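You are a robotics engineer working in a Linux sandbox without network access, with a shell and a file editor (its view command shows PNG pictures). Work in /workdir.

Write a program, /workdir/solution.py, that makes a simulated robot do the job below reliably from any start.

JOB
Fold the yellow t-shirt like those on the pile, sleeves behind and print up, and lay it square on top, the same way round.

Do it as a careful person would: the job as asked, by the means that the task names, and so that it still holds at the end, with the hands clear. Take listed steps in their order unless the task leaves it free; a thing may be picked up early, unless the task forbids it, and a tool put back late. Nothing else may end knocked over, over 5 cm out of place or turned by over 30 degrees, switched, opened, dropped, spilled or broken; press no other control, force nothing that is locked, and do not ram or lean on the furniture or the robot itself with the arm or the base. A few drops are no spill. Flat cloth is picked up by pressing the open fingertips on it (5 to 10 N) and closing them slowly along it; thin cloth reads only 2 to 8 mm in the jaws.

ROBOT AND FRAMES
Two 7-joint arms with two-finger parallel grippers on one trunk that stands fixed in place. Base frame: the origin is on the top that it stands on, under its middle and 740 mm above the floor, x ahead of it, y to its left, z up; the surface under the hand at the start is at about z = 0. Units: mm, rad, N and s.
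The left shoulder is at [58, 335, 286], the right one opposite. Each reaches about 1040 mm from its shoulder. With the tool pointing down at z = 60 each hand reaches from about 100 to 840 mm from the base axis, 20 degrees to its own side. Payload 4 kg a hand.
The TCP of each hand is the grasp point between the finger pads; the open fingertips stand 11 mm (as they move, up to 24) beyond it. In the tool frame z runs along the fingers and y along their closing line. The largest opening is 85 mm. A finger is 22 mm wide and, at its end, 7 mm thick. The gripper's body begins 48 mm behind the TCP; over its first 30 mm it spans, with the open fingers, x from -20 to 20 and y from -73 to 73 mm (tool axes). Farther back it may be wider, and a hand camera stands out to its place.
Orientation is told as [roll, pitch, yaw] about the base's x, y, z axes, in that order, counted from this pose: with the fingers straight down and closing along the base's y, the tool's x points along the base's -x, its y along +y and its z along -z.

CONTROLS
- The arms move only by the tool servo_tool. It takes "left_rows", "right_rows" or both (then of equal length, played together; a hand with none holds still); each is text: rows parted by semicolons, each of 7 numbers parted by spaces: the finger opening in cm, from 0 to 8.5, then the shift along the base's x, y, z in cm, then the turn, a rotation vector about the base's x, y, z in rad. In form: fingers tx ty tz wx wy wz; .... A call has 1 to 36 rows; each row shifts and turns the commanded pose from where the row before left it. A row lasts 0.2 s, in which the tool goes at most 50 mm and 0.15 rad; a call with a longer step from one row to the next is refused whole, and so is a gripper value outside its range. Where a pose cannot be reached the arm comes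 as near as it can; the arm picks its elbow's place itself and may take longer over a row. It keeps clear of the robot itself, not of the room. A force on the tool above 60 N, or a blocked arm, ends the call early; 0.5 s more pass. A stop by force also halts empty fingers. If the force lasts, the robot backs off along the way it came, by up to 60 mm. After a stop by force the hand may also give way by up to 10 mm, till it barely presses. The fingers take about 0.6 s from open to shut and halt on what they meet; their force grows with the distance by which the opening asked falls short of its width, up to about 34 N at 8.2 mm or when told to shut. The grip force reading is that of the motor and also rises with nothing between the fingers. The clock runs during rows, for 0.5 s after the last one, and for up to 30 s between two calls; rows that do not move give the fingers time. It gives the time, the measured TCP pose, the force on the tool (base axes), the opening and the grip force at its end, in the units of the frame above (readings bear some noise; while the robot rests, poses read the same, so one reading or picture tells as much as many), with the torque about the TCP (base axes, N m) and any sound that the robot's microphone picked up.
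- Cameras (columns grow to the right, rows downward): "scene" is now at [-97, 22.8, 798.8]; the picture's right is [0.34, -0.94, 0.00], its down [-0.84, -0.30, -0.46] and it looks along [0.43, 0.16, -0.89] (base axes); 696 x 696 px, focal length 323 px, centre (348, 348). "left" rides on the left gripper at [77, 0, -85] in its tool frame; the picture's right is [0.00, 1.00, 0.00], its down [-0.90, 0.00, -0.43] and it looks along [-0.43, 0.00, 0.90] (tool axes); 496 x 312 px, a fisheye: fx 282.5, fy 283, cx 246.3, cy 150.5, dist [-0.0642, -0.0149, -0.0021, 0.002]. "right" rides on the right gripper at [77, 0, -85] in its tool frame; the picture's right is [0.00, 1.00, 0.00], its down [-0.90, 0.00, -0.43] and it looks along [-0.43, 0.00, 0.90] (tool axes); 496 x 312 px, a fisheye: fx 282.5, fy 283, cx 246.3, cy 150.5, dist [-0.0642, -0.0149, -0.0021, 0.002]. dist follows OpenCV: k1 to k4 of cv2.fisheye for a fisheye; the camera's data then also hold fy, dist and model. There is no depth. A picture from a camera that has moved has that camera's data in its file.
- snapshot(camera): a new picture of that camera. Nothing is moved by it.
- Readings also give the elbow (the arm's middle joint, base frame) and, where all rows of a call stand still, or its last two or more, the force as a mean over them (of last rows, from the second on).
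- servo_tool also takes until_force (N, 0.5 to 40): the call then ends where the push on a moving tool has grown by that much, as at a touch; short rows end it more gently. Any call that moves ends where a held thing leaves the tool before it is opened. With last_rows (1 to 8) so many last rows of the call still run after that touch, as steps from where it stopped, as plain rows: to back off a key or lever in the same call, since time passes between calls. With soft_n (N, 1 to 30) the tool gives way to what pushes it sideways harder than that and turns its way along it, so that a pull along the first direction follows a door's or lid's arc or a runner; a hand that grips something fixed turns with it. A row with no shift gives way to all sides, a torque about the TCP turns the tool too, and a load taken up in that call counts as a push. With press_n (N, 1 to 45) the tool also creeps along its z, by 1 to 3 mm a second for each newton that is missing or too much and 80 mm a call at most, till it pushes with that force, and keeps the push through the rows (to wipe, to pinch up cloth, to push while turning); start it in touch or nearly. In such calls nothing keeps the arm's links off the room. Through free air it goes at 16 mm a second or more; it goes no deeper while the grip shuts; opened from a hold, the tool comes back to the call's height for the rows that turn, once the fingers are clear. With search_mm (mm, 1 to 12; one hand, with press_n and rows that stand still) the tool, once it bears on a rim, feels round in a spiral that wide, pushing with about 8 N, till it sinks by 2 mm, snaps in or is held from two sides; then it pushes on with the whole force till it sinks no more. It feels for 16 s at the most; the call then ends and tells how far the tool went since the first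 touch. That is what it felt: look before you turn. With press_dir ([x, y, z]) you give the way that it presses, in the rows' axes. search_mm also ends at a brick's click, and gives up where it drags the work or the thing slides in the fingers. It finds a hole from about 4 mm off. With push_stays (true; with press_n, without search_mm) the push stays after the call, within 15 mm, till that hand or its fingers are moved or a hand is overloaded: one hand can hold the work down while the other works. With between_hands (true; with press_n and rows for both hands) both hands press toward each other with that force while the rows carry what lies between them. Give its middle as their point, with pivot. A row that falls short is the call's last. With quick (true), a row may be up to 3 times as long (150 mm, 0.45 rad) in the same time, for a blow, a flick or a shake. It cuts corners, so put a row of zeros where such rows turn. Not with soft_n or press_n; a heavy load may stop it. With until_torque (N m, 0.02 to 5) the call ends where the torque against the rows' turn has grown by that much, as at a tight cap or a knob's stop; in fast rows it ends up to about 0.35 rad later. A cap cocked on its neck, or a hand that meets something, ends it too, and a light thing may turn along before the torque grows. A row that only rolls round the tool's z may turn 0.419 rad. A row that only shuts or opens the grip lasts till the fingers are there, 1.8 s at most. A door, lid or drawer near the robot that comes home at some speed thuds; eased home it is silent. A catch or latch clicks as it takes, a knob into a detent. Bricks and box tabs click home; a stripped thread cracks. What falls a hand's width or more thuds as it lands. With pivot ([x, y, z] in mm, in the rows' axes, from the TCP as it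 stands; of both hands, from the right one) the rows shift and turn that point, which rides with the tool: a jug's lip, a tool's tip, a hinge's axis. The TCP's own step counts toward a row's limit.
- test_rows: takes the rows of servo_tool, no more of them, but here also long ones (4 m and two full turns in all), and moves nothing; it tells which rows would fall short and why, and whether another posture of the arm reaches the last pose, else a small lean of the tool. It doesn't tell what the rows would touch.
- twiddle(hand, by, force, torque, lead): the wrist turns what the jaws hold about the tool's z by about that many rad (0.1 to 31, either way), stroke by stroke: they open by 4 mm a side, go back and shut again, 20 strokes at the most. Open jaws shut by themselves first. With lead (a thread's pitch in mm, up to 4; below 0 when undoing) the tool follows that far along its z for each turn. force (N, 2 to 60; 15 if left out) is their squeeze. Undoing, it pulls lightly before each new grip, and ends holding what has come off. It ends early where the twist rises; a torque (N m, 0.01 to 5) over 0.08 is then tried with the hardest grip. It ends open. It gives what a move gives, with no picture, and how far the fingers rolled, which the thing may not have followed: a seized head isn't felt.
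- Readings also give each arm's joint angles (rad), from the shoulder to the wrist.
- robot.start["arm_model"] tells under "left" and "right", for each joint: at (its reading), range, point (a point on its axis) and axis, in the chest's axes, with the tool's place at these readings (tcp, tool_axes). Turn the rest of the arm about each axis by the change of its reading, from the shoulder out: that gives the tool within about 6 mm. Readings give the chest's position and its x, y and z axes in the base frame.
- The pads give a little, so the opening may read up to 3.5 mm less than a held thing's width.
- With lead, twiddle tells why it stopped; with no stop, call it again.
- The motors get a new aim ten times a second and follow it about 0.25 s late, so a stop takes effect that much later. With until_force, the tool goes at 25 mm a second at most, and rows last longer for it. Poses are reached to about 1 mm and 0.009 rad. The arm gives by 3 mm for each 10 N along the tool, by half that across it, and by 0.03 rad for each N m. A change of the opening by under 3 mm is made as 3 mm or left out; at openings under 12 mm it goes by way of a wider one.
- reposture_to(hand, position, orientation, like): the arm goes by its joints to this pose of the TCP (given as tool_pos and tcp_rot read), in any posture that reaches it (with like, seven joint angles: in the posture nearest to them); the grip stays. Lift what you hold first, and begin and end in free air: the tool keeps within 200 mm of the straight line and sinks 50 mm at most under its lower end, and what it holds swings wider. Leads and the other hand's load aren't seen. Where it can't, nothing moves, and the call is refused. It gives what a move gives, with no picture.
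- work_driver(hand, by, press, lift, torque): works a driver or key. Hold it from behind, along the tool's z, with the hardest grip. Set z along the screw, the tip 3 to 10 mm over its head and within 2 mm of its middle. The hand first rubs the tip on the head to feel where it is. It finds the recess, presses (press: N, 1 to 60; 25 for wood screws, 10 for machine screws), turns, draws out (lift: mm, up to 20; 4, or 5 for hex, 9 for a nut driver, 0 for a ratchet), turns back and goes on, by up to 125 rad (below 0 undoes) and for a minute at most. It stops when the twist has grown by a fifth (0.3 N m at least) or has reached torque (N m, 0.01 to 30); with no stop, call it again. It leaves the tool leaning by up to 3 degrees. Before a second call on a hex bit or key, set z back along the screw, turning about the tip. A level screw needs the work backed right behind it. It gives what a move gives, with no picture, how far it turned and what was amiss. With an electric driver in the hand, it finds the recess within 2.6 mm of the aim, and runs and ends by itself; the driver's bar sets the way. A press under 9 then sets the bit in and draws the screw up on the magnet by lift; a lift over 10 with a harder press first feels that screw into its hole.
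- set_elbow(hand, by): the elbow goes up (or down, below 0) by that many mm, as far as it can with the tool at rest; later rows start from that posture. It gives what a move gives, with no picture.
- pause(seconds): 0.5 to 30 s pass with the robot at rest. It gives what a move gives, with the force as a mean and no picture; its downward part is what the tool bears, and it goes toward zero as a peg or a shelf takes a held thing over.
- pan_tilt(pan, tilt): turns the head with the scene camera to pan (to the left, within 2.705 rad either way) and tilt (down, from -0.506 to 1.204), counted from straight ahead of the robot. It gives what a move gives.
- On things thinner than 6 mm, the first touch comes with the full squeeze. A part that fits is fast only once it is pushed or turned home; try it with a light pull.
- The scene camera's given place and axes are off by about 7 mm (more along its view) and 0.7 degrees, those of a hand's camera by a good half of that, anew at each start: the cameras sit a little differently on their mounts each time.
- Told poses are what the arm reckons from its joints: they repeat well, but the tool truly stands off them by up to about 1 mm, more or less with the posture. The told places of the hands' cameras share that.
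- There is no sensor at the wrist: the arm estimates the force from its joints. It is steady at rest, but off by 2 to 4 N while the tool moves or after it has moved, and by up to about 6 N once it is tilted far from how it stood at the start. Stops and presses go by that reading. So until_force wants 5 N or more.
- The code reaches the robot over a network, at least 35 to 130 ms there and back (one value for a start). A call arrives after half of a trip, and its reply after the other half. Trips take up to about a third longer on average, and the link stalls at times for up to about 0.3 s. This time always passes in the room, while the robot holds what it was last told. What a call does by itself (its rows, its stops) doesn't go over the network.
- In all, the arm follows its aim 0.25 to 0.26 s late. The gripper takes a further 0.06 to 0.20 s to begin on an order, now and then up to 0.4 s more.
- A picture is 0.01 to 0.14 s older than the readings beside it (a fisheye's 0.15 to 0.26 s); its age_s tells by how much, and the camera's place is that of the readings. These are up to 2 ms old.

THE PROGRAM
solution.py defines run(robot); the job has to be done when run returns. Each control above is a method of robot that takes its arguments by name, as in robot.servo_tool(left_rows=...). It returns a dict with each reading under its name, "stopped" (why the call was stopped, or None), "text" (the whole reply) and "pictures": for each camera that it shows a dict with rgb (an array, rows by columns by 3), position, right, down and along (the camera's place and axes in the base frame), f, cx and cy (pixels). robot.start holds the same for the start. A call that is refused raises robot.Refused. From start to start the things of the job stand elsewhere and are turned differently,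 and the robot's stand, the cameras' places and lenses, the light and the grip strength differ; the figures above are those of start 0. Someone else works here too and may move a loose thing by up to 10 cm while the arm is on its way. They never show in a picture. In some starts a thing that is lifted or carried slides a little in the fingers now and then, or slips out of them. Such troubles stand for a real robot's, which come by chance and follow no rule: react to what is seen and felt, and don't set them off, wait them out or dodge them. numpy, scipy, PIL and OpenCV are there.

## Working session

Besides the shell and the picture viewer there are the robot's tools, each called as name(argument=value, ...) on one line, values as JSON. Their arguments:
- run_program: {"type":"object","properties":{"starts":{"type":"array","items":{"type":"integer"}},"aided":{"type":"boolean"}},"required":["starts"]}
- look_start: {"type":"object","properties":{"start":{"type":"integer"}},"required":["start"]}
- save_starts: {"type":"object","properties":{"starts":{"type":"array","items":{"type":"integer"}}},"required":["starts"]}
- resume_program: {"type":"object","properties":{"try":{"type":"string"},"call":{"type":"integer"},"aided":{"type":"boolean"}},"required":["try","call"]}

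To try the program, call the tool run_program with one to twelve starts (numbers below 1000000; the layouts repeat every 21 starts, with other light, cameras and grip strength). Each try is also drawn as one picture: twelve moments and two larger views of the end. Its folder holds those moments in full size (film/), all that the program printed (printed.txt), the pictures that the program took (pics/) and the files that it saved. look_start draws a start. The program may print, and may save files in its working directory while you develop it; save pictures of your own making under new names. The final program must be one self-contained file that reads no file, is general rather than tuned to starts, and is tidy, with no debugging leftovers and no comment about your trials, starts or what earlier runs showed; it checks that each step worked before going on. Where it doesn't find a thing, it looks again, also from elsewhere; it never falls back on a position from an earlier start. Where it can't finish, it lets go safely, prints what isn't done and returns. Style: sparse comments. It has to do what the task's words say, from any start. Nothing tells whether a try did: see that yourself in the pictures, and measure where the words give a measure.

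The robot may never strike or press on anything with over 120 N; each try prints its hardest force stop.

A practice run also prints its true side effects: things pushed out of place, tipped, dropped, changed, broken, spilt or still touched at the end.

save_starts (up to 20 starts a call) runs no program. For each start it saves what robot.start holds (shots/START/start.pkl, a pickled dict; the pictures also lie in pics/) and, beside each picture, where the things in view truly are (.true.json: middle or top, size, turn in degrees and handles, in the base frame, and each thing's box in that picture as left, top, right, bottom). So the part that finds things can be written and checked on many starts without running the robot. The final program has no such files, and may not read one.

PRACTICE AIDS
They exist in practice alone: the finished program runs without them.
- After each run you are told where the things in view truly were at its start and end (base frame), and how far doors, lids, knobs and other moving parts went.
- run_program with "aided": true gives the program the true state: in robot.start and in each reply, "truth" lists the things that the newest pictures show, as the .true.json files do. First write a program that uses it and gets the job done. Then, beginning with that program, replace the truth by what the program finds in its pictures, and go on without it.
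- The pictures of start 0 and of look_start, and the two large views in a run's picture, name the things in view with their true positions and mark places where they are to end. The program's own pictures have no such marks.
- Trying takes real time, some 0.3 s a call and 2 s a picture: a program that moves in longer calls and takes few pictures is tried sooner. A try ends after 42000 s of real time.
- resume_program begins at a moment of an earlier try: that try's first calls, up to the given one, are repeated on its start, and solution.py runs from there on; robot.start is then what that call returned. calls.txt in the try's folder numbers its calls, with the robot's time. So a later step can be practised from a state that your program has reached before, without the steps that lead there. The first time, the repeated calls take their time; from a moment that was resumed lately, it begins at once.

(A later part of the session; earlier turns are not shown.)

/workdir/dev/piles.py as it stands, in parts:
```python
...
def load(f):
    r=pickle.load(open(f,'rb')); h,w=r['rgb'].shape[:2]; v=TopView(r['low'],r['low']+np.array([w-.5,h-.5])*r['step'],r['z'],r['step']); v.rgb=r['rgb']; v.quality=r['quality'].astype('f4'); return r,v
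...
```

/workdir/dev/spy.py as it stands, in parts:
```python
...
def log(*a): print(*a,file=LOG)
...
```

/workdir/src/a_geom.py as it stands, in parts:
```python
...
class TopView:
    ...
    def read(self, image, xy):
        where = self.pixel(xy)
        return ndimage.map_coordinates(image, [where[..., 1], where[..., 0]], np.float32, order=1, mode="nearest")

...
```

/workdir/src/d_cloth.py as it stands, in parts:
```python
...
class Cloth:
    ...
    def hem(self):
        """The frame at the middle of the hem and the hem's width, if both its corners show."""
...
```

```bash
cd /workdir && ls runs/023* && tail -40 runs/023*/log.txt | cut -c1-260 && cat dev/queue.txt; cat dev/sim.py | head -150
```

```text
01_shirt.pkl
02_shirt.pkl
03_end.pkl
calls.txt
film
film.png
h_end_l.png
h_hang_l.png
h_shut_l.png
log.txt
pics
printed.txt
solution.py
EXP job,f=j206(robot); p,f=half(job,f,.25,18); by_one(job,p,f,.2)
  [3] t=296.5 (16) 10q l:[350 -19 335] y0.0 q7 -0.3 l[-0.  0.] el95 w85.1 F2 
  [5] t=300.2 (21) 10q l:[359 582 201] y-0.0 q7 -0.0 l[0. 0.] el20 w85.1 F1 
SHIRT 01_shirt call 5 t=300.2 centre [271.1 -10.3] area 76 up False [[161, -191, 9], [166, -202, 24], [305, 110, 16], [322, 75, 15]] [384, 159, 2] 32.0
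PLAN call 6 cpu 0.4 r [ 223.8 -218.6] -> [420.9 131.4] maxlean 0.62 l [ 117.5 -157.9] -> [313.9 190.9] maxlean 0.29 costs 3.0 [3]
  [7] t=306.2 (32) 20q l:[ 108 -173   93] y1.0 q7 -1.5 l[0.1 0.1] el111 w38.4 F1 r:[ 215 -235   98] y-1.1 q7 -0.1 l[-0.4  0.4] el24 w38.1 F2 
  [8] t=307.9 (40) 2 l:[ 107 -175   14] y1.0 q7 -1.6 l[0.3 0.1] el102 w38.4 F1 r:[ 214 -235   18] y-1.1 q7 0.2 l[-0.4  0.5] el50 w38.1 F3 
  [9] t=310.4 (67) 10p l:[ 114 -162    4] y0.9 q7 -1.6 l[0.3 0.1] el103 w4.8 F11 r:[ 224 -219    8] y-1.1 q7 0.2 l[-0.4  0.5] el58 w2.4 F5 
  [10] t=315.5 (134) 22 l:[316 195  12] y-0.0 q7 -0.7 l[ 0.  -0.1] el90 w1.6 F2 r:[421 132  19] y-1.4 q7 -1.3 l[-0.2  0. ] el19 w2.4 F2 
  [11] t=317.4 (154) 6 l:[332 221 108] y-0.1 q7 -0.2 l[-0.  -0.1] el133 w23.7 F1 r:[439 163 110] y-1.4 q7 -1.3 l[-0.2 -0. ] el14 w23.7 F3 
  [12] t=321.5 (159) 17q l:[358 581 200] y-0.0 q7 -0.2 l[-0. -0.] el74 w85.1 F1 r:[ 433 -446  199] y-0.0 q7 0.0 l[-0.  0.] el5 w85.1 F2 
  [13] repos left q3 -0.64 -> 0.01 
  [15] t=327.0 (167) 9q l:[266  87 284] y0.0 q7 0.3 l[ 0.2 -0.2] el71 w85.1 F1 
  [17] t=330.6 (174) 9q l:[359 580 200] y0.0 q7 -0.0 l[-0.  0.] el5 w85.1 F2 
SHIRT 02_shirt call 17 t=330.6 centre [330.6  88.2] area 38 up False [[360, 169, 14], [336, 168, 6], [305, 112, 15], [324, 78, 14]] [384, 159, 2] 41.0
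  [19] t=333.6 (180) 5q l:[288 409 255] y-0.0 q7 0.1 l[0.2 0.1] el26 w85.1 F0 
  [21] t=335.3 (183) 4q l:[201 355 255] y-0.0 q7 0.1 l[-0.2 -0. ] el15 w85.1 F2 
  [23] t=337.2 (187) 4q l:[359 582 200] y-0.0 q7 -0.0 l[-0. -0.] el11 w85.1 F0 
PILE [283.9 404.6] 198.5 match 0.43 r 47.1 off [ 1.2 34.2] -2.5
PLAN call 24 cpu 0.1 l [292.3  18.3] -> [370.3 433.5] maxlean 0.21 costs 0.0 [0]
  [25] t=340.8 (192) 12q l:[282   1  94] y0.5 q7 -0.9 l[0.  0.1] el91 w38.4 F2 
  [26] t=341.7 (196) 2 l:[284   1  12] y0.5 q7 -1.1 l[0.  0.2] el90 w38.4 F1 
  [27] t=344.3 (243) 10p l:[293  15   7] y0.4 q7 -1.1 l[0.1 0.2] el86 w6.7 F14 
HANG shut bar 0 z 7 [ 19 165   7] [ 38 152   0] [38 91  8] [ 5 69  7] [ -7 170  -5]
  [30] t=348.0 (309) 15 l:[363 146 287] y0.0 q7 -0.2 l[-0.  0.] el50 w6.4 F1 
HANG hang bar 0 z 287 [  -8   32 -181] [   6   17 -180] [  33   -3 -114] [  1   3 -90] [ -14  -10 -191]
  [33] t=351.3 (367) 13 l:[161 364 293] y-1.6 q7 1.7 l[-0.1 -0.1] el32 w6.4 F1 
HANG over bar 0 z 293 [ -22   17 -186] [  -8    7 -183] [  24  -10 -118] [ -6  -4 -92] [ -27  -19 -189]
  [35] t=354.9 (450) 15 l:[370 433  53] y-1.6 q7 1.6 l[-0.  0.] el4 w6.7 F6 
HANG end bar 0 z 53 [   3 -161    5] [  13 -164    2] [ 39 -98  14] [  4 -82  12] [  -2 -175   -8]
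  [38] t=357.3 (500) 5 l:[395 442 139] y-1.6 q7 1.6 l[ 0. -0.] el6 w23.7 F2 
  [39] t=359.5 (504) 8q l:[359 581 200] y0.0 q7 0.2 l[0. 0.] el37 w85.1 F2 
  [40] repos left q3 0.46 -> 0.03 
  [42] t=366.1 (515) 12q r:[286 334 265] y0.0 q7 -0.2 l[0.2 0.5] el62 w85.1 F3 
  [44] t=369.0 (522) 6q r:[218 320 264] y-0.0 q7 -0.4 l[0.2 0.7] el43 w85.1 F3 
  [46] t=373.6 (532) 15q r:[ 433 -444  200] y-0.0 q7 -0.0 l[0. 0.] el12 w85.1 F2 
== RESULT 03_end fault 0.68 [ 6.6 -9.6] -2.5 box [[-86, 78], [78, 89], [71, -118], [-79, -106]] own [[3, 73], [-10, 76], [-40, 12], [-7, -8]] neck [7, 86] top 84.0
DONE t 373.6 real 533
# offline mock: python3 dev/sim.py START [faceup]
import sys,os,pickle,json,copy,runpy,numpy as np,cv2
from scipy.spatial.transform import Rotation as Rot
n=int(sys.argv[1]); os.makedirs(f'/tmp/m_start{n}',exist_ok=True); os.chdir(f'/tmp/m_start{n}'); os.system('rm -f *.pkl')
M=runpy.run_path('/workdir/solution.py'); globals().update({k:v for k,v in M.items() if not k.startswith('__') and k!='n'})
PILES={8:(70,-565,-100),19:(242,-519,-90)}
def fill(poly):
    poly=np.array(poly,float); g=grid(np.arange(-300,300,2.),np.arange(-60,520,2.)); m=np.zeros((600,640),'u1'); cv2.fillPoly(m,[(poly+(320,70)).astype('i4')],1)
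    return g[m[(g[:,1]+70).astype(int),(g[:,0]+320).astype(int)]>0]
class Mock:
    class Refused(Exception): pass
    def __init__(s,n):
        s.start=pickle.load(open(f'/workdir/shots/{n%21}/start.pkl','rb')); T=json.load(open(f'/workdir/shots/{n%21}/pics/000_scene.true.json'))['things']
        s.s={k:copy.deepcopy(v) for k,v in s.start.items() if k not in('pictures','arm_model')}; s.s['text']=''
        s.a=Arms(s); s.room=Room([s.a.picture('scene',s.start)]); s.a.reading=s.s
        P=[t for t in T if 'folded' in t['name']]; x,y,yaw=PILES[n%21] if n%21 in PILES else (*max(P,key=lambda t:t['centre'][2])['centre'][:2],max(P,key=lambda t:t['centre'][2])['yaw'])
        f=Frame((x,y),np.radians(yaw+90)); s.pile=Frame(f(0,-36),f.angle)
        t=[t for t in T if 'souvenir' in t['name']][0]; c=np.array(t['centre'][:2]); s.pts=fill(np.array(t['corners'])[:,:2]-c+(0,200))+c-(0,200); s.state='heap'; s.up=n>=21; s.printat=None; s.held={}; s.ymax=0
    def paint(s):
        v=TopView((-600,-1100),(1100,1100),0,2); im=np.full(v.rgb.shape,(130,128,128),'u1')
        for k in range(4):
            if k%2 and not s.room.open[k]: im[s.room.beyond_edge(v.xy)[...,k]>0]=(90,102,90)
        b=s.room.beyond_edge(v.xy).max(-1); im[b<22]=(160,100,55); im[b<0]=(70,95,72)
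        def eye(im,c):
            for r,col in((46,(70,60,170)),(34,(230,230,230)),(20,(90,160,210)),(8,(40,40,40))): cv2.circle(im,tuple(v.pixel(c).round().astype(int)),r//2,col,-1)
        m=np.zeros(im.shape[:2],'u1'); p=v.pixel(s.pts).round().astype(int); m[p[:,1],p[:,0]]=1; m=cv2.morphologyEx(m,cv2.MORPH_CLOSE,np.ones((3,3)))>0
        top=np.zeros_like(im); top[v.polygon(s.pile.world([(-92,-74),(92,-74),(92,128),(50,146),(0,130),(-50,146),(-92,128)]))]=(215,160,60); eye(top,s.pile.origin)
        L=top if s.state=='done' else im; L[m]=(215,160,60)
        if s.printat is not None: eye(L,s.printat)
        return v,im,top
    def snapshot(s,camera):
        if camera=='scene': c=dict(s.start['pictures']['scene'])
        else:
            p=s.a.pose(camera); ax=np.array(tool_axes(p)); m=s.a.mount[camera]; c=dict(m,position=p[:3]+m['position']@ax,**{k:m[k]@ax for k in('right','down','along')})
        H,W=c['rgb'].shape[:2]; X,Y=np.meshgrid((np.arange(W)-c['cx'])/c['f'],(np.arange(H)-c['cy'])/c.get('fy',c['f'])); r=np.hypot(X,Y)+1e-9
        if camera=='scene': a=np.arctan(r)
        else: t=np.linspace(0,1.4,200); a=np.interp(r,t*(1+sum(k*t**(2*i+2) for i,k in enumerate(c['dist']))),t)
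        d=(np.sin(a)*X/r)[...,None]*c['right']+(np.sin(a)*Y/r)[...,None]*c['down']+np.cos(a)[...,None]*c['along']
        v,im,top=s.paint(); out=None
        for z,L in((3,im),(42,top)):
            px=v.pixel(np.array(c['position'][:2])+d[...,:2]*((z-c['position'][2])/np.minimum(d[...,2],-1e-3))[...,None]).astype('f4'); o=cv2.remap(L,px[...,0],px[...,1],cv2.INTER_NEAREST)
            out=o if out is None else np.where(o.any(-1,keepdims=True),o,out)
        c['rgb']=cv2.GaussianBlur(out,(0,0),.7); return dict(s.s,pictures={camera:c})
    def test_rows(s,**k):
        for h in HANDS:
            if h+'_rows' in k:
                R=np.array([[float(x) for x in r.split()] for r in k[h+'_rows'].split(';')]); assert len(R)<=36
                if norm(R[:,1:4]).sum()>400 or norm(R[:,4:]).sum()>12.5: log('  test too long'); raise s.Refused()
        return dict(text='every row is in reach')
    def ik(s,h,q):
        C=s.a.chains[h]; pos=np.array(s.s[h+'_tool_pos']); goal=(Rot.from_euler('xyz',s.s[h+'_tcp_rot']).as_matrix()@np.diag([-1,1,-1.])).T
        for k in range(8):
            P,X,T=C.place(q); m=np.r_[(pos-P[-1])/1000,np.cross(T,goal).sum(0)/2]*(1/(5-k) if k<5 else 1); J=np.c_[np.cross(X,P[-1]-P[:-1])/1000,X]
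            q=q+J@np.linalg.solve(J.T@J+1e-4*np.eye(6),m)
        s.s[h+'_joint angles']=list(q); s.s[h+'_elbow']=C.place(q)[0][3]; return q
    def reposture_to(s,hand,position,orientation,like):
        s.ik(hand,np.array(like)); s.s['time']+=1.6; return copy.deepcopy(s.s)
    def let(s):
        a={h:p for h,p in s.held.items()}; b={h:s.a.pose(h)[:2] for h in a}; A=np.array(list(a.values())); B=np.array(list(b.values())); t=unit(s.travel); s.held={}
        f=Frame(B.mean(0),heading(-t))
        if len(A)==2: f=Frame(B.mean(0),heading(perp(B[0]-B[1])*np.sign(dot(perp(B[0]-B[1]),-t))))
        if s.zmax<200:
            d=unit((A-B).mean(0)); mid=(A+B).mean((0))/2; k=(s.pts-mid)@d; s.pts=s.pts-2*np.maximum(k,0)[:,None]*d; s.state='folded'
        elif len(A)==1: s.pts=f.world(fill([(20,-26),(35,80),(100,280),(40,380),(25,430),(-25,430),(-90,300),(-25,-26)])); s.state='strip'; s.printat=None
        else:
            c=s.pts.mean(0); v=perp(A[0]-A[1]); g=Frame(A.mean(0),heading(v*np.sign(dot(v,c-A.mean(0))))); flip=np.sign(g.local(A[0])[0])!=np.sign(f.local(B[0])[0])
            if s.state=='strip': s.pts=f.world(fill([(230,-20),(230,40),(158,60),(155,320),(-155,320),(-158,60),(-230,40),(-230,-20)])); s.state='sleeves'; s.printat=f(0,60) if s.up else None
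            elif s.state in('sleeves','flat'): s.up^=bool(flip); s.pts=f.world(fill(OUTLINE)-(0,28)); s.state='flat'; s.printat=f(0,267) if s.up else None
            else: s.pts=f.world(g.local(s.pts)*(-1 if flip else 1,1)); s.state='done' if flip else 'folded'; s.printat=f(0,60) if flip else None
    def servo_tool(s,**k):
        rows={h:[[float(x) for x in r.split()] for r in k[h+'_rows'].split(';')] for h in HANDS if h+'_rows' in k}; N={len(r) for r in rows.values()}; assert len(N)==1 and max(N)<=36
        for i in range(max(N)):
            if s.held and any(rows[h][i][0]>0 for h in s.held if h in rows): s.let()
            for h in rows:
                r=rows[h][i]; q=3 if k.get('quick') else 1
                assert 0<=r[0]<=8.5 and norm(r[1:4])<=5*q and norm(r[4:])<=.15*q,r
                p0=s.a.pose(h); s.s[h+'_tool_pos']=list(np.array(s.s[h+'_tool_pos'])+np.array(r[1:4])*10)
                s.s[h+'_tcp_rot']=list((Rot.from_rotvec(r[4:])*Rot.from_euler('xyz',s.s[h+'_tcp_rot'])).as_euler('xyz'))
                p=s.a.pose(h); q=s.ik(h,s.a.joints(h)); bl=s.a.balls(h)
                w=s.room.intrusion(bl); j=joint_cost(h,p,bl)+99*((q<s.a.chains[h].limits[:,0])|(q>s.a.chains[h].limits[:,1])).any(); cl=clash_cost(bl,s.a.balls(OTHER[h]),BALL_RADII)
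                if w>15 or j>9 or cl>9: log(f'  ROWWARN {h} wall {w:.0f} joint {j:.0f} clash {cl:.0f}',p)
                if r[0]==0 and h not in s.held and norm(s.pts-p[:2]).min()<10 and p[2]<70: s.held[h]=p[:2]; s.zmax=0
                if h in s.held: s.zmax=max(s.zmax,p[2]); s.travel=p[:2]-p0[:2]
                s.s[h+'_width']=4. if h in s.held else r[0]*10
        s.s['time']=round(s.s['time']+.2*max(N)+.5,2); return copy.deepcopy(s.s)
M['run'](Mock(n))
```

```bash
cd /workdir && python3 - <<'E'
import cv2,glob,numpy as np
fs=sorted(glob.glob('runs/023*/film/*'))
print(fs)
fs=sorted(glob.glob('runs/023*/pics/*.png')); print(fs)
E
cat dev/show.py; cat dev/stages.py; cat dev/sum.py
```

```text
['runs/023_start206/film/00_286s.png', 'runs/023_start206/film/01_294s.png', 'runs/023_start206/film/02_310s.png', 'runs/023_start206/film/03_324s.png', 'runs/023_start206/film/04_331s.png', 'runs/023_start206/film/05_344s.png', 'runs/023_start206/film/06_344s.png', 'runs/023_start206/film/07_348s.png', 'runs/023_start206/film/08_351s.png', 'runs/023_start206/film/09_355s.png', 'runs/023_start206/film/10_362s.png', 'runs/023_start206/film/11_374s.png']
['runs/023_start206/pics/162_scene.png', 'runs/023_start206/pics/164_left.png', 'runs/023_start206/pics/175_scene.png', 'runs/023_start206/pics/177_left.png', 'runs/023_start206/pics/179_scene.png', 'runs/023_start206/pics/181_left.png', 'runs/023_start206/pics/183_left.png', 'runs/023_start206/pics/189_scene.png', 'runs/023_start206/pics/190_left.png', 'runs/023_start206/pics/192_scene.png', 'runs/023_start206/pics/193_left.png', 'runs/023_start206/pics/195_scene.png', 'runs/023_start206/pics/197_scene.png', 'runs/023_start206/pics/198_left.png', 'runs/023_start206/pics/202_scene.png', 'runs/023_start206/pics/204_right.png', 'runs/023_start206/pics/206_right.png']
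# show.py scale cols files... -> v/a.png (x up, y left); truth: red=hem corners, cyan=sleeve tips, white=neck; grips green(left)/magenta(right)
import sys,pickle,cv2,numpy as np
sc=float(sys.argv[1]);cols=int(sys.argv[2]);ims=[]
for f in sys.argv[3:]:
    r=pickle.load(open(f,'rb'));im=np.zeros((560,560,3),'u1');a=r['rgb'][:,:,::-1];im[:a.shape[0],:a.shape[1]]=a
    px=lambda p:tuple(int(v) for v in np.round((np.array(p[:2])-r['low'])/r['step']))
    t=r['truth']
    if t and 'end' not in f:
        for k,p in enumerate(t['own_corners']+[t['neck']]): cv2.circle(im,px(p),5,[(0,0,255),(0,0,255),(255,255,0),(255,255,0),(255,255,255)][k],2)
    for h,at,out,end in r['marks']: cv2.line(im,px(at),px(at+out*38),(0,255,0) if h=='left' else (255,0,255),3)
    if 'frame' in r:
        o,an=r['frame'];v=np.array([np.cos(an),np.sin(an)]);u=np.array([-v[1],v[0]])
        cv2.polylines(im,[np.array([px(o+u*a+v*b) for a,b in((-92,-74),(92,-74),(92,146),(-92,146))])],True,(255,255,255),1)
    im=np.ascontiguousarray(im.transpose(1,0,2)[::-1,::-1])
    if sc<0: im=np.ascontiguousarray(im[130:430,130:430])
    im=cv2.resize(im,None,fx=abs(sc),fy=abs(sc),interpolation=cv2.INTER_AREA if abs(sc)<1 else cv2.INTER_CUBIC)
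    cv2.putText(im,f.split('start')[1][:-4].replace('_shirt',''),(3,14),0,.5,(255,255,255),1);ims.append(im)
while len(ims)%cols: ims.append(ims[0]*0)
cv2.imwrite('/workdir/v/a.png',np.vstack([np.hstack(ims[i:i+cols]) for i in range(0,len(ims),cols)]))
# stages.py RUN start:first ... -> v/a.png: flat, F1, strip, packet (rows) turned collar up
import sys,pickle,cv2,numpy as np,glob
run=sys.argv[1]; rows=[]; sc=float(sys.argv[2])
for a in sys.argv[3:]:
    s,k=a.split(':'); k=int(k); ims=[]
    for j in range(4):
        f=glob.glob(f'/workdir/runs/{run}_start{s}/{k+j:02d}_shirt.pkl')
        w=(500,380,260,260)[j]
        if not f: ims.append(np.zeros((int(480*sc),int(w*sc),3),'u1')); continue
        r=pickle.load(open(f[0],'rb')); t=r['truth']
        if j==0:
            h=np.array(t['own_corners'])[:2,:2].mean(0); n=np.array(t['neck'][:2]); v=(n-h)/np.linalg.norm(n-h); u=np.array([-v[1],v[0]])
        u0=(-250,-130,-130,-130)[j]
        U,V=np.meshgrid(u0+np.arange(int(w*sc))/sc,460-np.arange(int(480*sc))/sc)
        P=((h+U[...,None]*u+V[...,None]*v-r['low'])/r['step']).astype('f4'); im=cv2.remap(r['rgb'][...,::-1].copy(),P[...,0],P[...,1],cv2.INTER_CUBIC)
        px=lambda p:(int((np.dot(np.array(p[:2])-h,u)-u0)*sc),int((460-np.dot(np.array(p[:2])-h,v))*sc))
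        for i,p in enumerate(t['own_corners']+[t['neck']]): cv2.circle(im,px(p),3,[(0,0,255),(0,0,255),(255,255,0),(255,255,0),(255,255,255)][i],1)
        for hd,at,out,end in r['marks']: cv2.line(im,px(at),px(at+out*38),(0,255,0) if hd=='left' else (255,0,255),2)
        cv2.putText(im,f'{s}/{k+j}',(3,14),0,.45,(255,255,255),1); ims.append(im)
    rows.append(np.hstack(ims))
if len(rows)%2: rows.append(rows[0]*0)
cv2.imwrite('/workdir/v/a.png',np.vstack([np.hstack(rows[i:i+2]) for i in range(0,len(rows),2)]) if sc<.7 else np.vstack(rows))
import sys,re,glob
ds=[f'/tmp/m_start{n}' for n in sys.argv[2:]] if sys.argv[1]=='m' else sorted(glob.glob(f'/workdir/runs/{sys.argv[1]}_start*'),key=lambda d:int(d.split('start')[1]))
for d in ds:
    o=[]
    for l in open(d+'/log.txt'):
        if l.startswith('== RESULT'): o.append(' R:'+' '.join(l.split()[2:5])+' ')
        elif l.startswith('  [') and ' 10p ' in l and min(float(x) for x in re.findall(r' w([\d.]+)',l))<1.85: o.append('e')
        elif l.startswith('== can'): o.append('['+l.split()[2]+']')
        elif l.startswith('=='): o.append({'t1':'t','t2':'T','hem':'H','can_fold':'[','YES':']','NO':'NO]','fold':'|','side_folds':'F','half_folds':'G','stackings':'S','drawings':'D'}.get(l.split()[1],l.split()[1]))
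        elif l.startswith('SHIRT') and sys.argv[1]!='m': o.append('#'+l.split()[1][:2])
        elif l.startswith('LAY') and sys.argv[1]=='m': o.append('('+l.split(':')[0][4:]+'@'+l.split('@')[1].split()[0]+')')
        elif l.startswith('PLAN call'): o.append('%.0f '%float(l.split('costs')[1].split()[0].strip('[]') or 0))
        elif l.startswith('PLAN none'): o.append('x ')
        elif l.startswith('!!'): o.append('<'+' '.join(l.split()[3:])[:34]+'>')
        elif l.startswith(('Traceback','PILE not','  REFUSED')): o.append('<'+l.strip()[:24]+'>')
        elif 'ROWWARN' in l and (not o or o[-1][0]!='W'): o.append('W['+' '.join(l.split()[1:8])+']')
        elif 'STOPPED' in l: o.append('{'+l.split()[0]+re.sub(r'stopped in row \d+ |the arm was ','',l.split('STOPPED')[1].strip())[:56]+'}')
        elif l.startswith('DONE'): o.append(' '+l.strip()[5:])
    print(d.split('start')[1],''.join(o)[:int(sys.argv[2]) if len(sys.argv)>2 and sys.argv[1]!='m' else 420])
```

View /workdir/runs/023_start206/film.png

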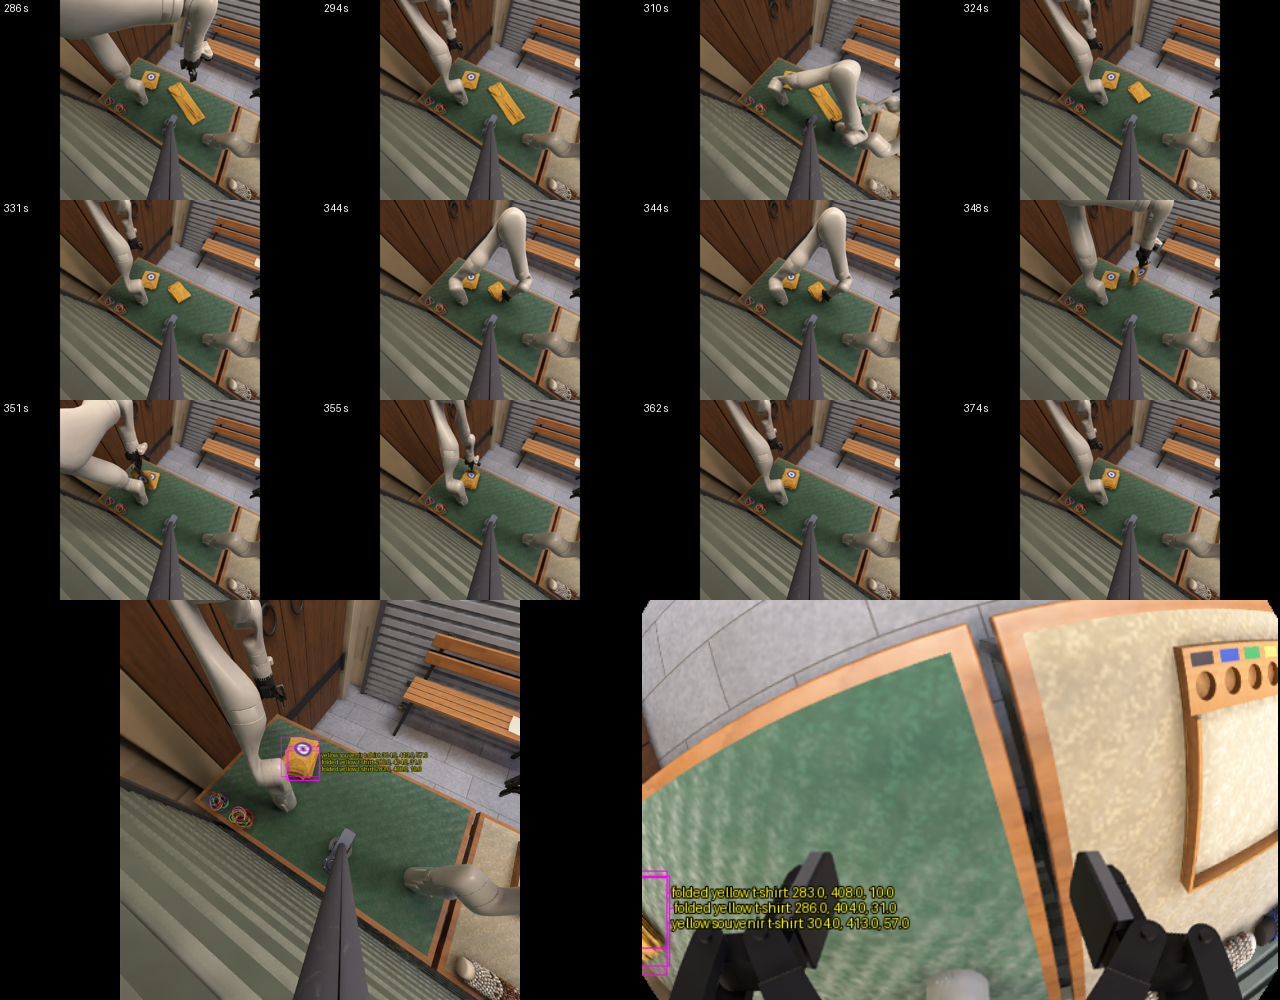

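```bash
cd /workdir && python3 - <<'E'
import pickle,glob,numpy as np
for f in sorted(glob.glob('runs/02[0-3]*/*_end.pkl')):
    r=pickle.load(open(f,'rb')); t=r['truth']
    if not t: continue
    print(f[5:], t.get('size'), t['top_z'], t['centre'])
r=pickle.load(open('runs/023_start206/03_end.pkl','rb')); print(r['truth']); print(r['pile'])
E
python3 dev/show.py -1.6 4 runs/023*/03_end.pkl $(for s in 189 205 199 206 208; do ls runs/021_start$s/*_end.pkl | tail -2 | head -1; done)
```

```text
020_start169/12_end.pkl None 80.0 [248.0, -111.0, 58.0]
020_start170/11_end.pkl None 76.0 [243.0, -73.0, 56.0]
020_start171/11_end.pkl None 85.0 [412.0, -435.0, 58.0]
020_start173/11_end.pkl None 80.0 [308.0, 249.0, 58.0]
020_start175/11_end.pkl None 96.0 [255.0, -73.0, 56.0]
020_start177/11_end.pkl None 79.0 [251.0, -143.0, 56.0]
020_start177/20_end.pkl None 81.0 [245.0, -126.0, 57.0]
020_start180/12_end.pkl None 79.0 [310.0, 408.0, 58.0]
020_start184/11_end.pkl None 75.0 [156.0, -169.0, 53.0]
020_start184/21_end.pkl None 82.0 [164.0, -157.0, 57.0]
020_start188/11_end.pkl None 78.0 [241.0, -172.0, 55.0]
021_start189/19_end.pkl None 84.0 [264.0, 443.0, 58.0]
021_start189/20_end.pkl None 76.0 [263.0, 443.0, 56.0]
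021_start193/11_end.pkl None 78.0 [252.0, -246.0, 57.0]
021_start197/10_end.pkl None 72.0 [77.0, -546.0, 40.0]
021_start199/10_end.pkl None 83.0 [236.0, -284.0, 59.0]
021_start199/11_end.pkl None 76.0 [235.0, -284.0, 56.0]
021_start202/11_end.pkl None 83.0 [255.0, -122.0, 58.0]
021_start203/09_end.pkl None 82.0 [305.0, 378.0, 58.0]
021_start205/12_end.pkl None 80.0 [168.0, -143.0, 57.0]
021_start205/13_end.pkl None 76.0 [169.0, -143.0, 55.0]
021_start206/09_end.pkl None 88.0 [301.0, 402.0, 58.0]
021_start206/10_end.pkl None 82.0 [301.0, 401.0, 55.0]
021_start208/10_end.pkl None 84.0 [238.0, -531.0, 59.0]
021_start208/11_end.pkl None 78.0 [240.0, -531.0, 56.0]
022_start206/03_end.pkl None 99.0 [349.0, 353.0, 47.0]
023_start206/03_end.pkl None 84.0 [304.0, 413.0, 57.0]
{'name': 'yellow souvenir t-shirt', 'centre': [304.0, 413.0, 57.0], 'corners': [[187.0, 465.0, 60.0], [222.0, 305.0, 54.0], [419.0, 368.0, 52.0], [366.0, 509.0, 62.0]], 'top_z': 84.0, 'own_corners': [[217.0, 381.0, 51.0], [210.0, 393.0, 54.0], [264.0, 439.0, 64.0], [292.0, 413.0, 65.0]], 'lies_open': 0.23, 'neck': [205.0, 373.0, 47.0]}
{'name': 'folded yellow t-shirt', 'centre': [286.0, 404.0, 31.0], 'size': [189.0, 229.0, 21.0], 'yaw': 106.0, 'tilt': 0, 'foot_top_z': [21.0, 42.0]}
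```

View /workdir/v/a.png

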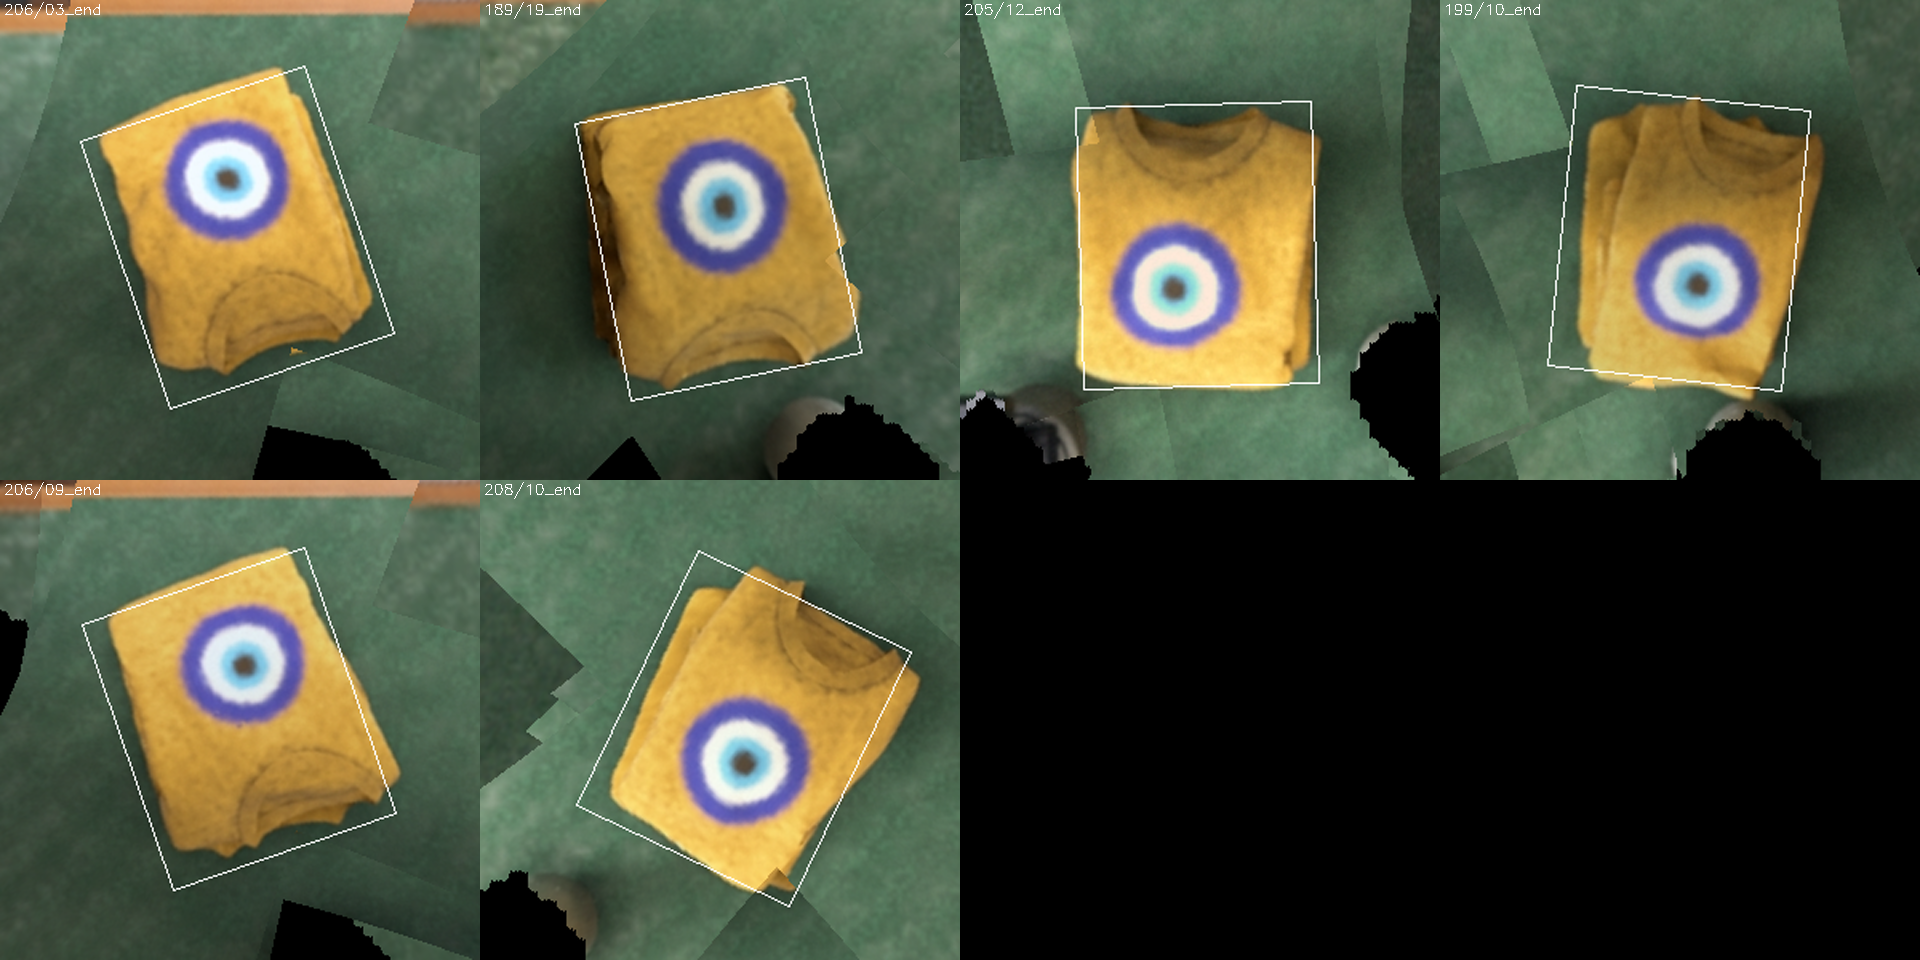

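```bash
cd /workdir && cat dev/pinches.py && python3 dev/pinches.py 021 | tail -30; python3 - <<'E'
import pickle,glob,numpy as np,re
for d in sorted(glob.glob('/workdir/runs/02[01]_start*')):
    L=open(d+'/log.txt').read().split('\n'); last=None
    for i,l in enumerate(L):
        if l.startswith('== half_folds'): last='G'; prev=name
        if l.startswith('SHIRT'):
            name=l.split()[1]
            if last=='G':
                last=None; out=[]
                r=pickle.load(open(f'{d}/{prev}.pkl','rb')); t=r['truth']
                if not t: continue
                Y,X=np.nonzero(r['mask']); P=np.c_[X,Y]*r['step']+r['low']; n=np.array(t['neck'][:2]); c=P.mean(0)
                w,V=np.linalg.eigh(np.cov(P.T)); v=V[:,1]*np.sign(V[:,1]@(n-c)); u=np.array([-v[1],v[0]])
                uv=np.c_[(P-c)@u,(P-n)@v+423]
                W=lambda uv,h:round(float(np.ptp(uv[abs(uv[:,1]-h)<8,0]))) if (abs(uv[:,1]-h)<8).any() else 0
                s=f"strip w {[W(uv,h) for h in (30,120,220,305,380)]} hem {uv[abs(uv[:,0])<60,1].min():.0f} neck u {(n-c)@u:.0f} top {t['top_z']}"
                r=pickle.load(open(f'{d}/{name}.pkl','rb')); t=r['truth']; Y,X=np.nonzero(r['mask']); P=np.c_[X,Y]*r['step']+r['low']; n=np.array(t['neck'][:2]); c=P.mean(0)
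                uv=np.c_[(P-c)@u,(P-n)@v+423]; hem=(np.array(t['own_corners'])[:2,:2]-n)@v+423
                print(d[14:],name[:2],s,f"| pack w {[W(uv,h) for h in (250,305,380)]} fold {uv[abs(uv[:,0])<40,1].min():.0f} end {uv[:,1].max():.0f} hem {hem.round()} neck u {(n-c)@u:.0f} top {t['top_z']}")
E
```

```text
import sys,re,glob,numpy as np
R=[]
pat=r'([lr]):\[([^\]]*)\] y(\S+) q7 \S+ l\[([^\]]*)\] el\d+ w(\S+) F(\d+)'
for d in glob.glob(f'/workdir/runs/{sys.argv[1]}_start*'):
    prev={};kind='';n=0
    for l in open(d+'/log.txt'):
        if l.startswith('== ') and l.split()[1] in('t1','t2','hem','side_folds','half_folds','stackings'): kind=l.split()[1]
        if l.startswith('PLAN'): n=0
        if not l.startswith('  ['): continue
        cur={m[0]:(np.array(m[1].split(),float),float(m[2]),np.array(m[3].split(),float),float(m[4]),float(m[5])) for m in re.findall(pat,l)}
        if re.search(r' \d+p ',l):
            for h,(p,y,le,w,F) in cur.items():
                if w>20: continue
                inw=p[:2]-prev[h][0][:2]; yaw=y+np.arctan2(p[1]-(330 if h=='l' else -330),p[0]-60); c=np.array([-np.sin(yaw),np.cos(yaw)]); c*=np.sign(c@inw)
                R.append((d.split('start')[1],l.split()[0],kind,h,n,le@c,abs(le@[c[1],-c[0]]),prev[h][0][2],p[2],F,w,np.linalg.norm(inw),*p[:2]))
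            n+=1
        prev.update(cur)
A=np.array([r[4:] for r in R]); first=A[:,0]==0; weak=A[:,6]<1.85
print('n',first.sum(),'weak',(weak&first).sum(),'retries',(~first).sum(),(weak&~first).sum())
print('tip(+ = pointing inward, outer finger low) rows; along cols')
for lo,hi in((-2,-.45),(-.45,-.25),(-.25,-.08),(-.08,.08),(.08,.25),(.25,.45),(.45,2)):
    print(f'{lo:5}..{hi:5}',*[f"{(m&weak).sum():2}/{m.sum():3}" for a,b in((0,.15),(.15,.35),(.35,2)) for m in [first&(A[:,1]>=lo)&(A[:,1]<hi)&(A[:,2]>=a)&(A[:,2]<b)]])
for k in sorted({r[2] for r in R}): m=first&np.array([r[2]==k for r in R]); print(k,(m&weak).sum(),m.sum(),end='; ')
print()
if len(sys.argv)>2:
  for r in R:
    if r[10]<1.85 and r[4]==0: print(*r[:4],'tip %.2f al %.2f z %d>%d F%d w%.1f sh%d'%r[5:12],'@%d,%d'%r[12:])
if len(sys.argv)>2:
  for name,col in (('z0',3),('z',4),('F',5),('shift',7)):
    q=np.percentile(A[first,col],[0,20,40,60,80,100]); print(name,*[f"{a:.0f}..{b:.0f}:{(m&weak).sum()}/{m.sum()}" for a,b in zip(q,q[1:]) for m in [first&(A[:,col]>=a)&(A[:,col]<=b)]])
  print('w hist',np.histogram(A[first,6],[-1,.5,1,1.5,1.85,2.5,3.5,4.5,6,8,20])[0])
n 250 weak 32 retries 39 9
tip(+ = pointing inward, outer finger low) rows; along cols
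   -2..-0.45  0/  0  0/  0  0/  0
-0.45..-0.25  0/  0  0/  0  0/  0
-0.25..-0.08  0/  0  0/  0  0/  0
-0.08.. 0.08 18/176  5/ 34  9/ 40
 0.08.. 0.25  0/  0  0/  0  0/  0
 0.25.. 0.45  0/  0  0/  0  0/  0
 0.45..    2  0/  0  0/  0  0/  0
half_folds 5 26; hem 6 52; side_folds 5 54; stackings 1 19; t1 3 19; t2 12 80; 
020_start168 06 strip w [328, 332, 332, 430, 366] hem -11 neck u 5 top 25.0 | pack w [413, 383, 340] fold -25 end 446 hem [-29. 111.] neck u -95 top 22.0
020_start168 07 strip w [316, 318, 364, 454, 323] hem -1 neck u 20 top 22.0 | pack w [384, 463, 357] fold -14 end 438 hem [11. -9.] neck u 11 top 20.0
020_start168 08 strip w [330, 330, 369, 439, 375] hem -16 neck u -27 top 20.0 | pack w [399, 420, 446] fold 233 end 610 hem [233. 525.] neck u -208 top 27.0
020_start168 09 strip w [314, 321, 327, 418, 366] hem -8 neck u 12 top 27.0 | pack w [108, 175, 420] fold 209 end 700 hem [696. 408.] neck u 200 top 22.0
020_start168 10 strip w [325, 330, 378, 453, 392] hem -13 neck u -25 top 22.0 | pack w [484, 498, 379] fold 72 end 541 hem [289.  52.] neck u 165 top 34.0
020_start168 11 strip w [316, 320, 326, 428, 381] hem -0 neck u 4 top 34.0 | pack w [268, 294, 294] fold 2 end 439 hem [0. 8.] neck u -42 top 46.0
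020_start168 13 strip w [163, 166, 162, 160, 159] hem -14 neck u 12 top 57.0 | pack w [165, 159, 157] fold 218 end 434 hem [421. 408.] neck u 18 top 44.0
020_start169 09 strip w [310, 323, 330, 409, 389] hem -7 neck u -6 top 35.0 | pack w [244, 284, 283] fold 2 end 448 hem [17.  7.] neck u -53 top 34.0
020_start169 11 strip w [158, 164, 169, 170, 171] hem -18 neck u 3 top 47.0 | pack w [179, 174, 173] fold 215 end 437 hem [410. 411.] neck u 4 top 44.0
020_start170 08 strip w [331, 328, 330, 443, 341] hem -15 neck u -1 top 24.0 | pack w [293, 319, 253] fold -14 end 432 hem [4. 1.] neck u -48 top 35.0
020_start170 10 strip w [166, 170, 173, 176, 175] hem -16 neck u -5 top 39.0 | pack w [181, 179, 181] fold 233 end 481 hem [448. 481.] neck u -17 top 50.0
020_start171 08 strip w [320, 320, 332, 389, 356] hem -4 neck u -9 top 33.0 | pack w [254, 273, 249] fold -5 end 436 hem [7. 0.] neck u -56 top 38.0
020_start171 10 strip w [164, 165, 165, 166, 164] hem -9 neck u -14 top 51.0 | pack w [170, 170, 167] fold 220 end 439 hem [429. 430.] neck u -8 top 42.0
020_start172 08 strip w [316, 321, 349, 391, 302] hem -23 neck u -9 top 22.0 | pack w [260, 277, 266] fold -21 end 423 hem [ 4. 11.] neck u -53 top 35.0
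020_start172 10 strip w [156, 160, 160, 161, 163] hem -10 neck u 8 top 64.0 | pack w [162, 161, 166] fold 212 end 437 hem [438. 439.] neck u 4 top 44.0
020_start172 17 strip w [318, 319, 329, 403, 386] hem 2 neck u -6 top 27.0 | pack w [389, 403, 360] fold -14 end 451 hem [ 71. -29.] neck u 53 top 25.0
020_start173 08 strip w [321, 322, 324, 482, 359] hem -4 neck u 2 top 25.0 | pack w [291, 326, 256] fold -5 end 430 hem [21.  1.] neck u -44 top 37.0
020_start173 10 strip w [159, 159, 163, 166, 168] hem -12 neck u 15 top 36.0 | pack w [171, 172, 169] fold 216 end 437 hem [394. 410.] neck u 5 top 37.0
020_start175 08 strip w [325, 321, 325, 432, 370] hem -20 neck u 21 top 24.0 | pack w [276, 287, 213] fold -25 end 438 hem [ 12. -12.] neck u -29 top 34.0
020_start175 10 strip w [167, 171, 170, 167, 168] hem -21 neck u -14 top 33.0 | pack w [174, 177, 177] fold 221 end 455 hem [443. 457.] neck u -19 top 47.0
020_start177 08 strip w [322, 324, 329, 428, 373] hem -15 neck u 42 top 21.0 | pack w [271, 294, 225] fold -16 end 435 hem [ 8. -7.] neck u -7 top 38.0
020_start177 10 strip w [162, 169, 172, 177, 189] hem -22 neck u 9 top 45.0 | pack w [183, 185, 184] fold 220 end 456 hem [388. 447.] neck u 10 top 56.0
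020_start177 17 strip w [316, 315, 320, 405, 368] hem 1 neck u 3 top 32.0 | pack w [267, 292, 267] fold -2 end 440 hem [10. -7.] neck u -41 top 32.0
020_start177 19 strip w [155, 161, 162, 158, 160] hem -10 neck u 9 top 47.0 | pack w [162, 159, 162] fold 225 end 442 hem [430. 437.] neck u 9 top 42.0
020_start180 07 strip w [324, 324, 329, 420, 396] hem -4 neck u -8 top 29.0 | pack w [383, 384, 344] fold -10 end 453 hem [-24.  61.] neck u -56 top 28.0
020_start180 09 strip w [332, 334, 345, 402, 399] hem -11 neck u -6 top 28.0 | pack w [255, 285, 311] fold -9 end 434 hem [3. 8.] neck u -56 top 43.0
020_start180 11 strip w [170, 174, 174, 173, 173] hem -13 neck u 5 top 53.0 | pack w [184, 177, 178] fold 217 end 439 hem [424. 431.] neck u 8 top 43.0
020_start184 08 strip w [317, 328, 359, 424, 385] hem -20 neck u -54 top 36.0 | pack w [268, 317, 361] fold -11 end 450 hem [14. 46.] neck u -94 top 41.0
020_start184 10 strip w [174, 179, 185, 189, 189] hem -15 neck u 5 top 33.0 | pack w [188, 187, 189] fold 228 end 459 hem [444. 456.] neck u 16 top 38.0
020_start184 18 strip w [324, 324, 324, 438, 336] hem -17 neck u -19 top 22.0 | pack w [256, 328, 306] fold -9 end 444 hem [9. 6.] neck u -63 top 50.0
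020_start184 20 strip w [166, 173, 176, 176, 171] hem -27 neck u 21 top 40.0 | pack w [176, 177, 173] fold 206 end 434 hem [405. 414.] neck u 23 top 43.0
020_start187 07 strip w [321, 329, 333, 402, 364] hem -15 neck u 10 top 22.0 | pack w [290, 289, 280] fold -6 end 439 hem [8. 5.] neck u -32 top 31.0
020_start187 09 strip w [164, 168, 173, 173, 178] hem -5 neck u 1 top 52.0 | pack w [180, 177, 174] fold 211 end 442 hem [427. 442.] neck u 14 top 43.0
020_start188 08 strip w [315, 325, 331, 390, 376] hem -13 neck u 8 top 34.0 | pack w [266, 288, 258] fold -17 end 428 hem [ 6. -5.] neck u -33 top 40.0
020_start188 10 strip w [165, 169, 169, 181, 187] hem -18 neck u 0 top 46.0 | pack w [180, 182, 187] fold 216 end 443 hem [437. 414.] neck u 6 top 41.0
021_start189 08 strip w [161, 164, 172, 170, 172] hem -21 neck u 4 top 46.0 | pack w [176, 176, 179] fold 194 end 432 hem [396. 376.] neck u 9 top 46.0
021_start189 18 strip w [153, 164, 161, 156, 171] hem -6 neck u -0 top 37.0 | pack w [173, 170, 175] fold 214 end 444 hem [430. 434.] neck u -3 top 50.0
021_start193 10 strip w [149, 157, 156, 159, 156] hem -11 neck u -4 top 61.0 | pack w [160, 160, 155] fold 215 end 437 hem [435. 417.] neck u -8 top 46.0
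021_start197 09 strip w [157, 160, 164, 164, 166] hem -10 neck u 6 top 53.0 | pack w [166, 163, 164] fold 218 end 441 hem [425. 419.] neck u -0 top 46.0
021_start199 09 strip w [155, 151, 151, 153, 154] hem -17 neck u 9 top 51.0 | pack w [156, 156, 154] fold 216 end 437 hem [420. 422.] neck u 10 top 43.0
021_start200 08 strip w [164, 163, 158, 153, 150] hem -7 neck u 5 top 48.0 | pack w [169, 165, 164] fold 226 end 451 hem [443. 446.] neck u 14 top 46.0
021_start202 10 strip w [156, 153, 163, 169, 172] hem -11 neck u -7 top 43.0 | pack w [164, 166, 170] fold 215 end 436 hem [420. 429.] neck u -5 top 46.0
021_start203 08 strip w [162, 169, 173, 173, 195] hem -13 neck u -7 top 40.0 | pack w [177, 178, 196] fold 218 end 436 hem [424. 413.] neck u -8 top 43.0
021_start204 08 strip w [145, 155, 164, 175, 181] hem -20 neck u -7 top 52.0 | pack w [170, 175, 183] fold -4 end 431 hem [13. 15.] neck u -4 top 52.0
021_start205 11 strip w [150, 163, 165, 168, 170] hem -9 neck u -14 top 48.0 | pack w [172, 167, 170] fold 225 end 451 hem [450. 437.] neck u -13 top 45.0
021_start206 08 strip w [158, 162, 167, 169, 176] hem -19 neck u -14 top 32.0 | pack w [177, 173, 178] fold 219 end 446 hem [418. 407.] neck u -17 top 47.0
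021_start208 09 strip w [141, 145, 152, 155, 164] hem -9 neck u 2 top 45.0 | pack w [156, 156, 163] fold 222 end 439 hem [422. 400.] neck u 2 top 44.0
```

```bash
cd /workdir && python3 dev/stages.py 021 0.62 189:16 193:8 197:7 199:7 200:6 202:8 205:9 208:7
```

```text
(no output)
```

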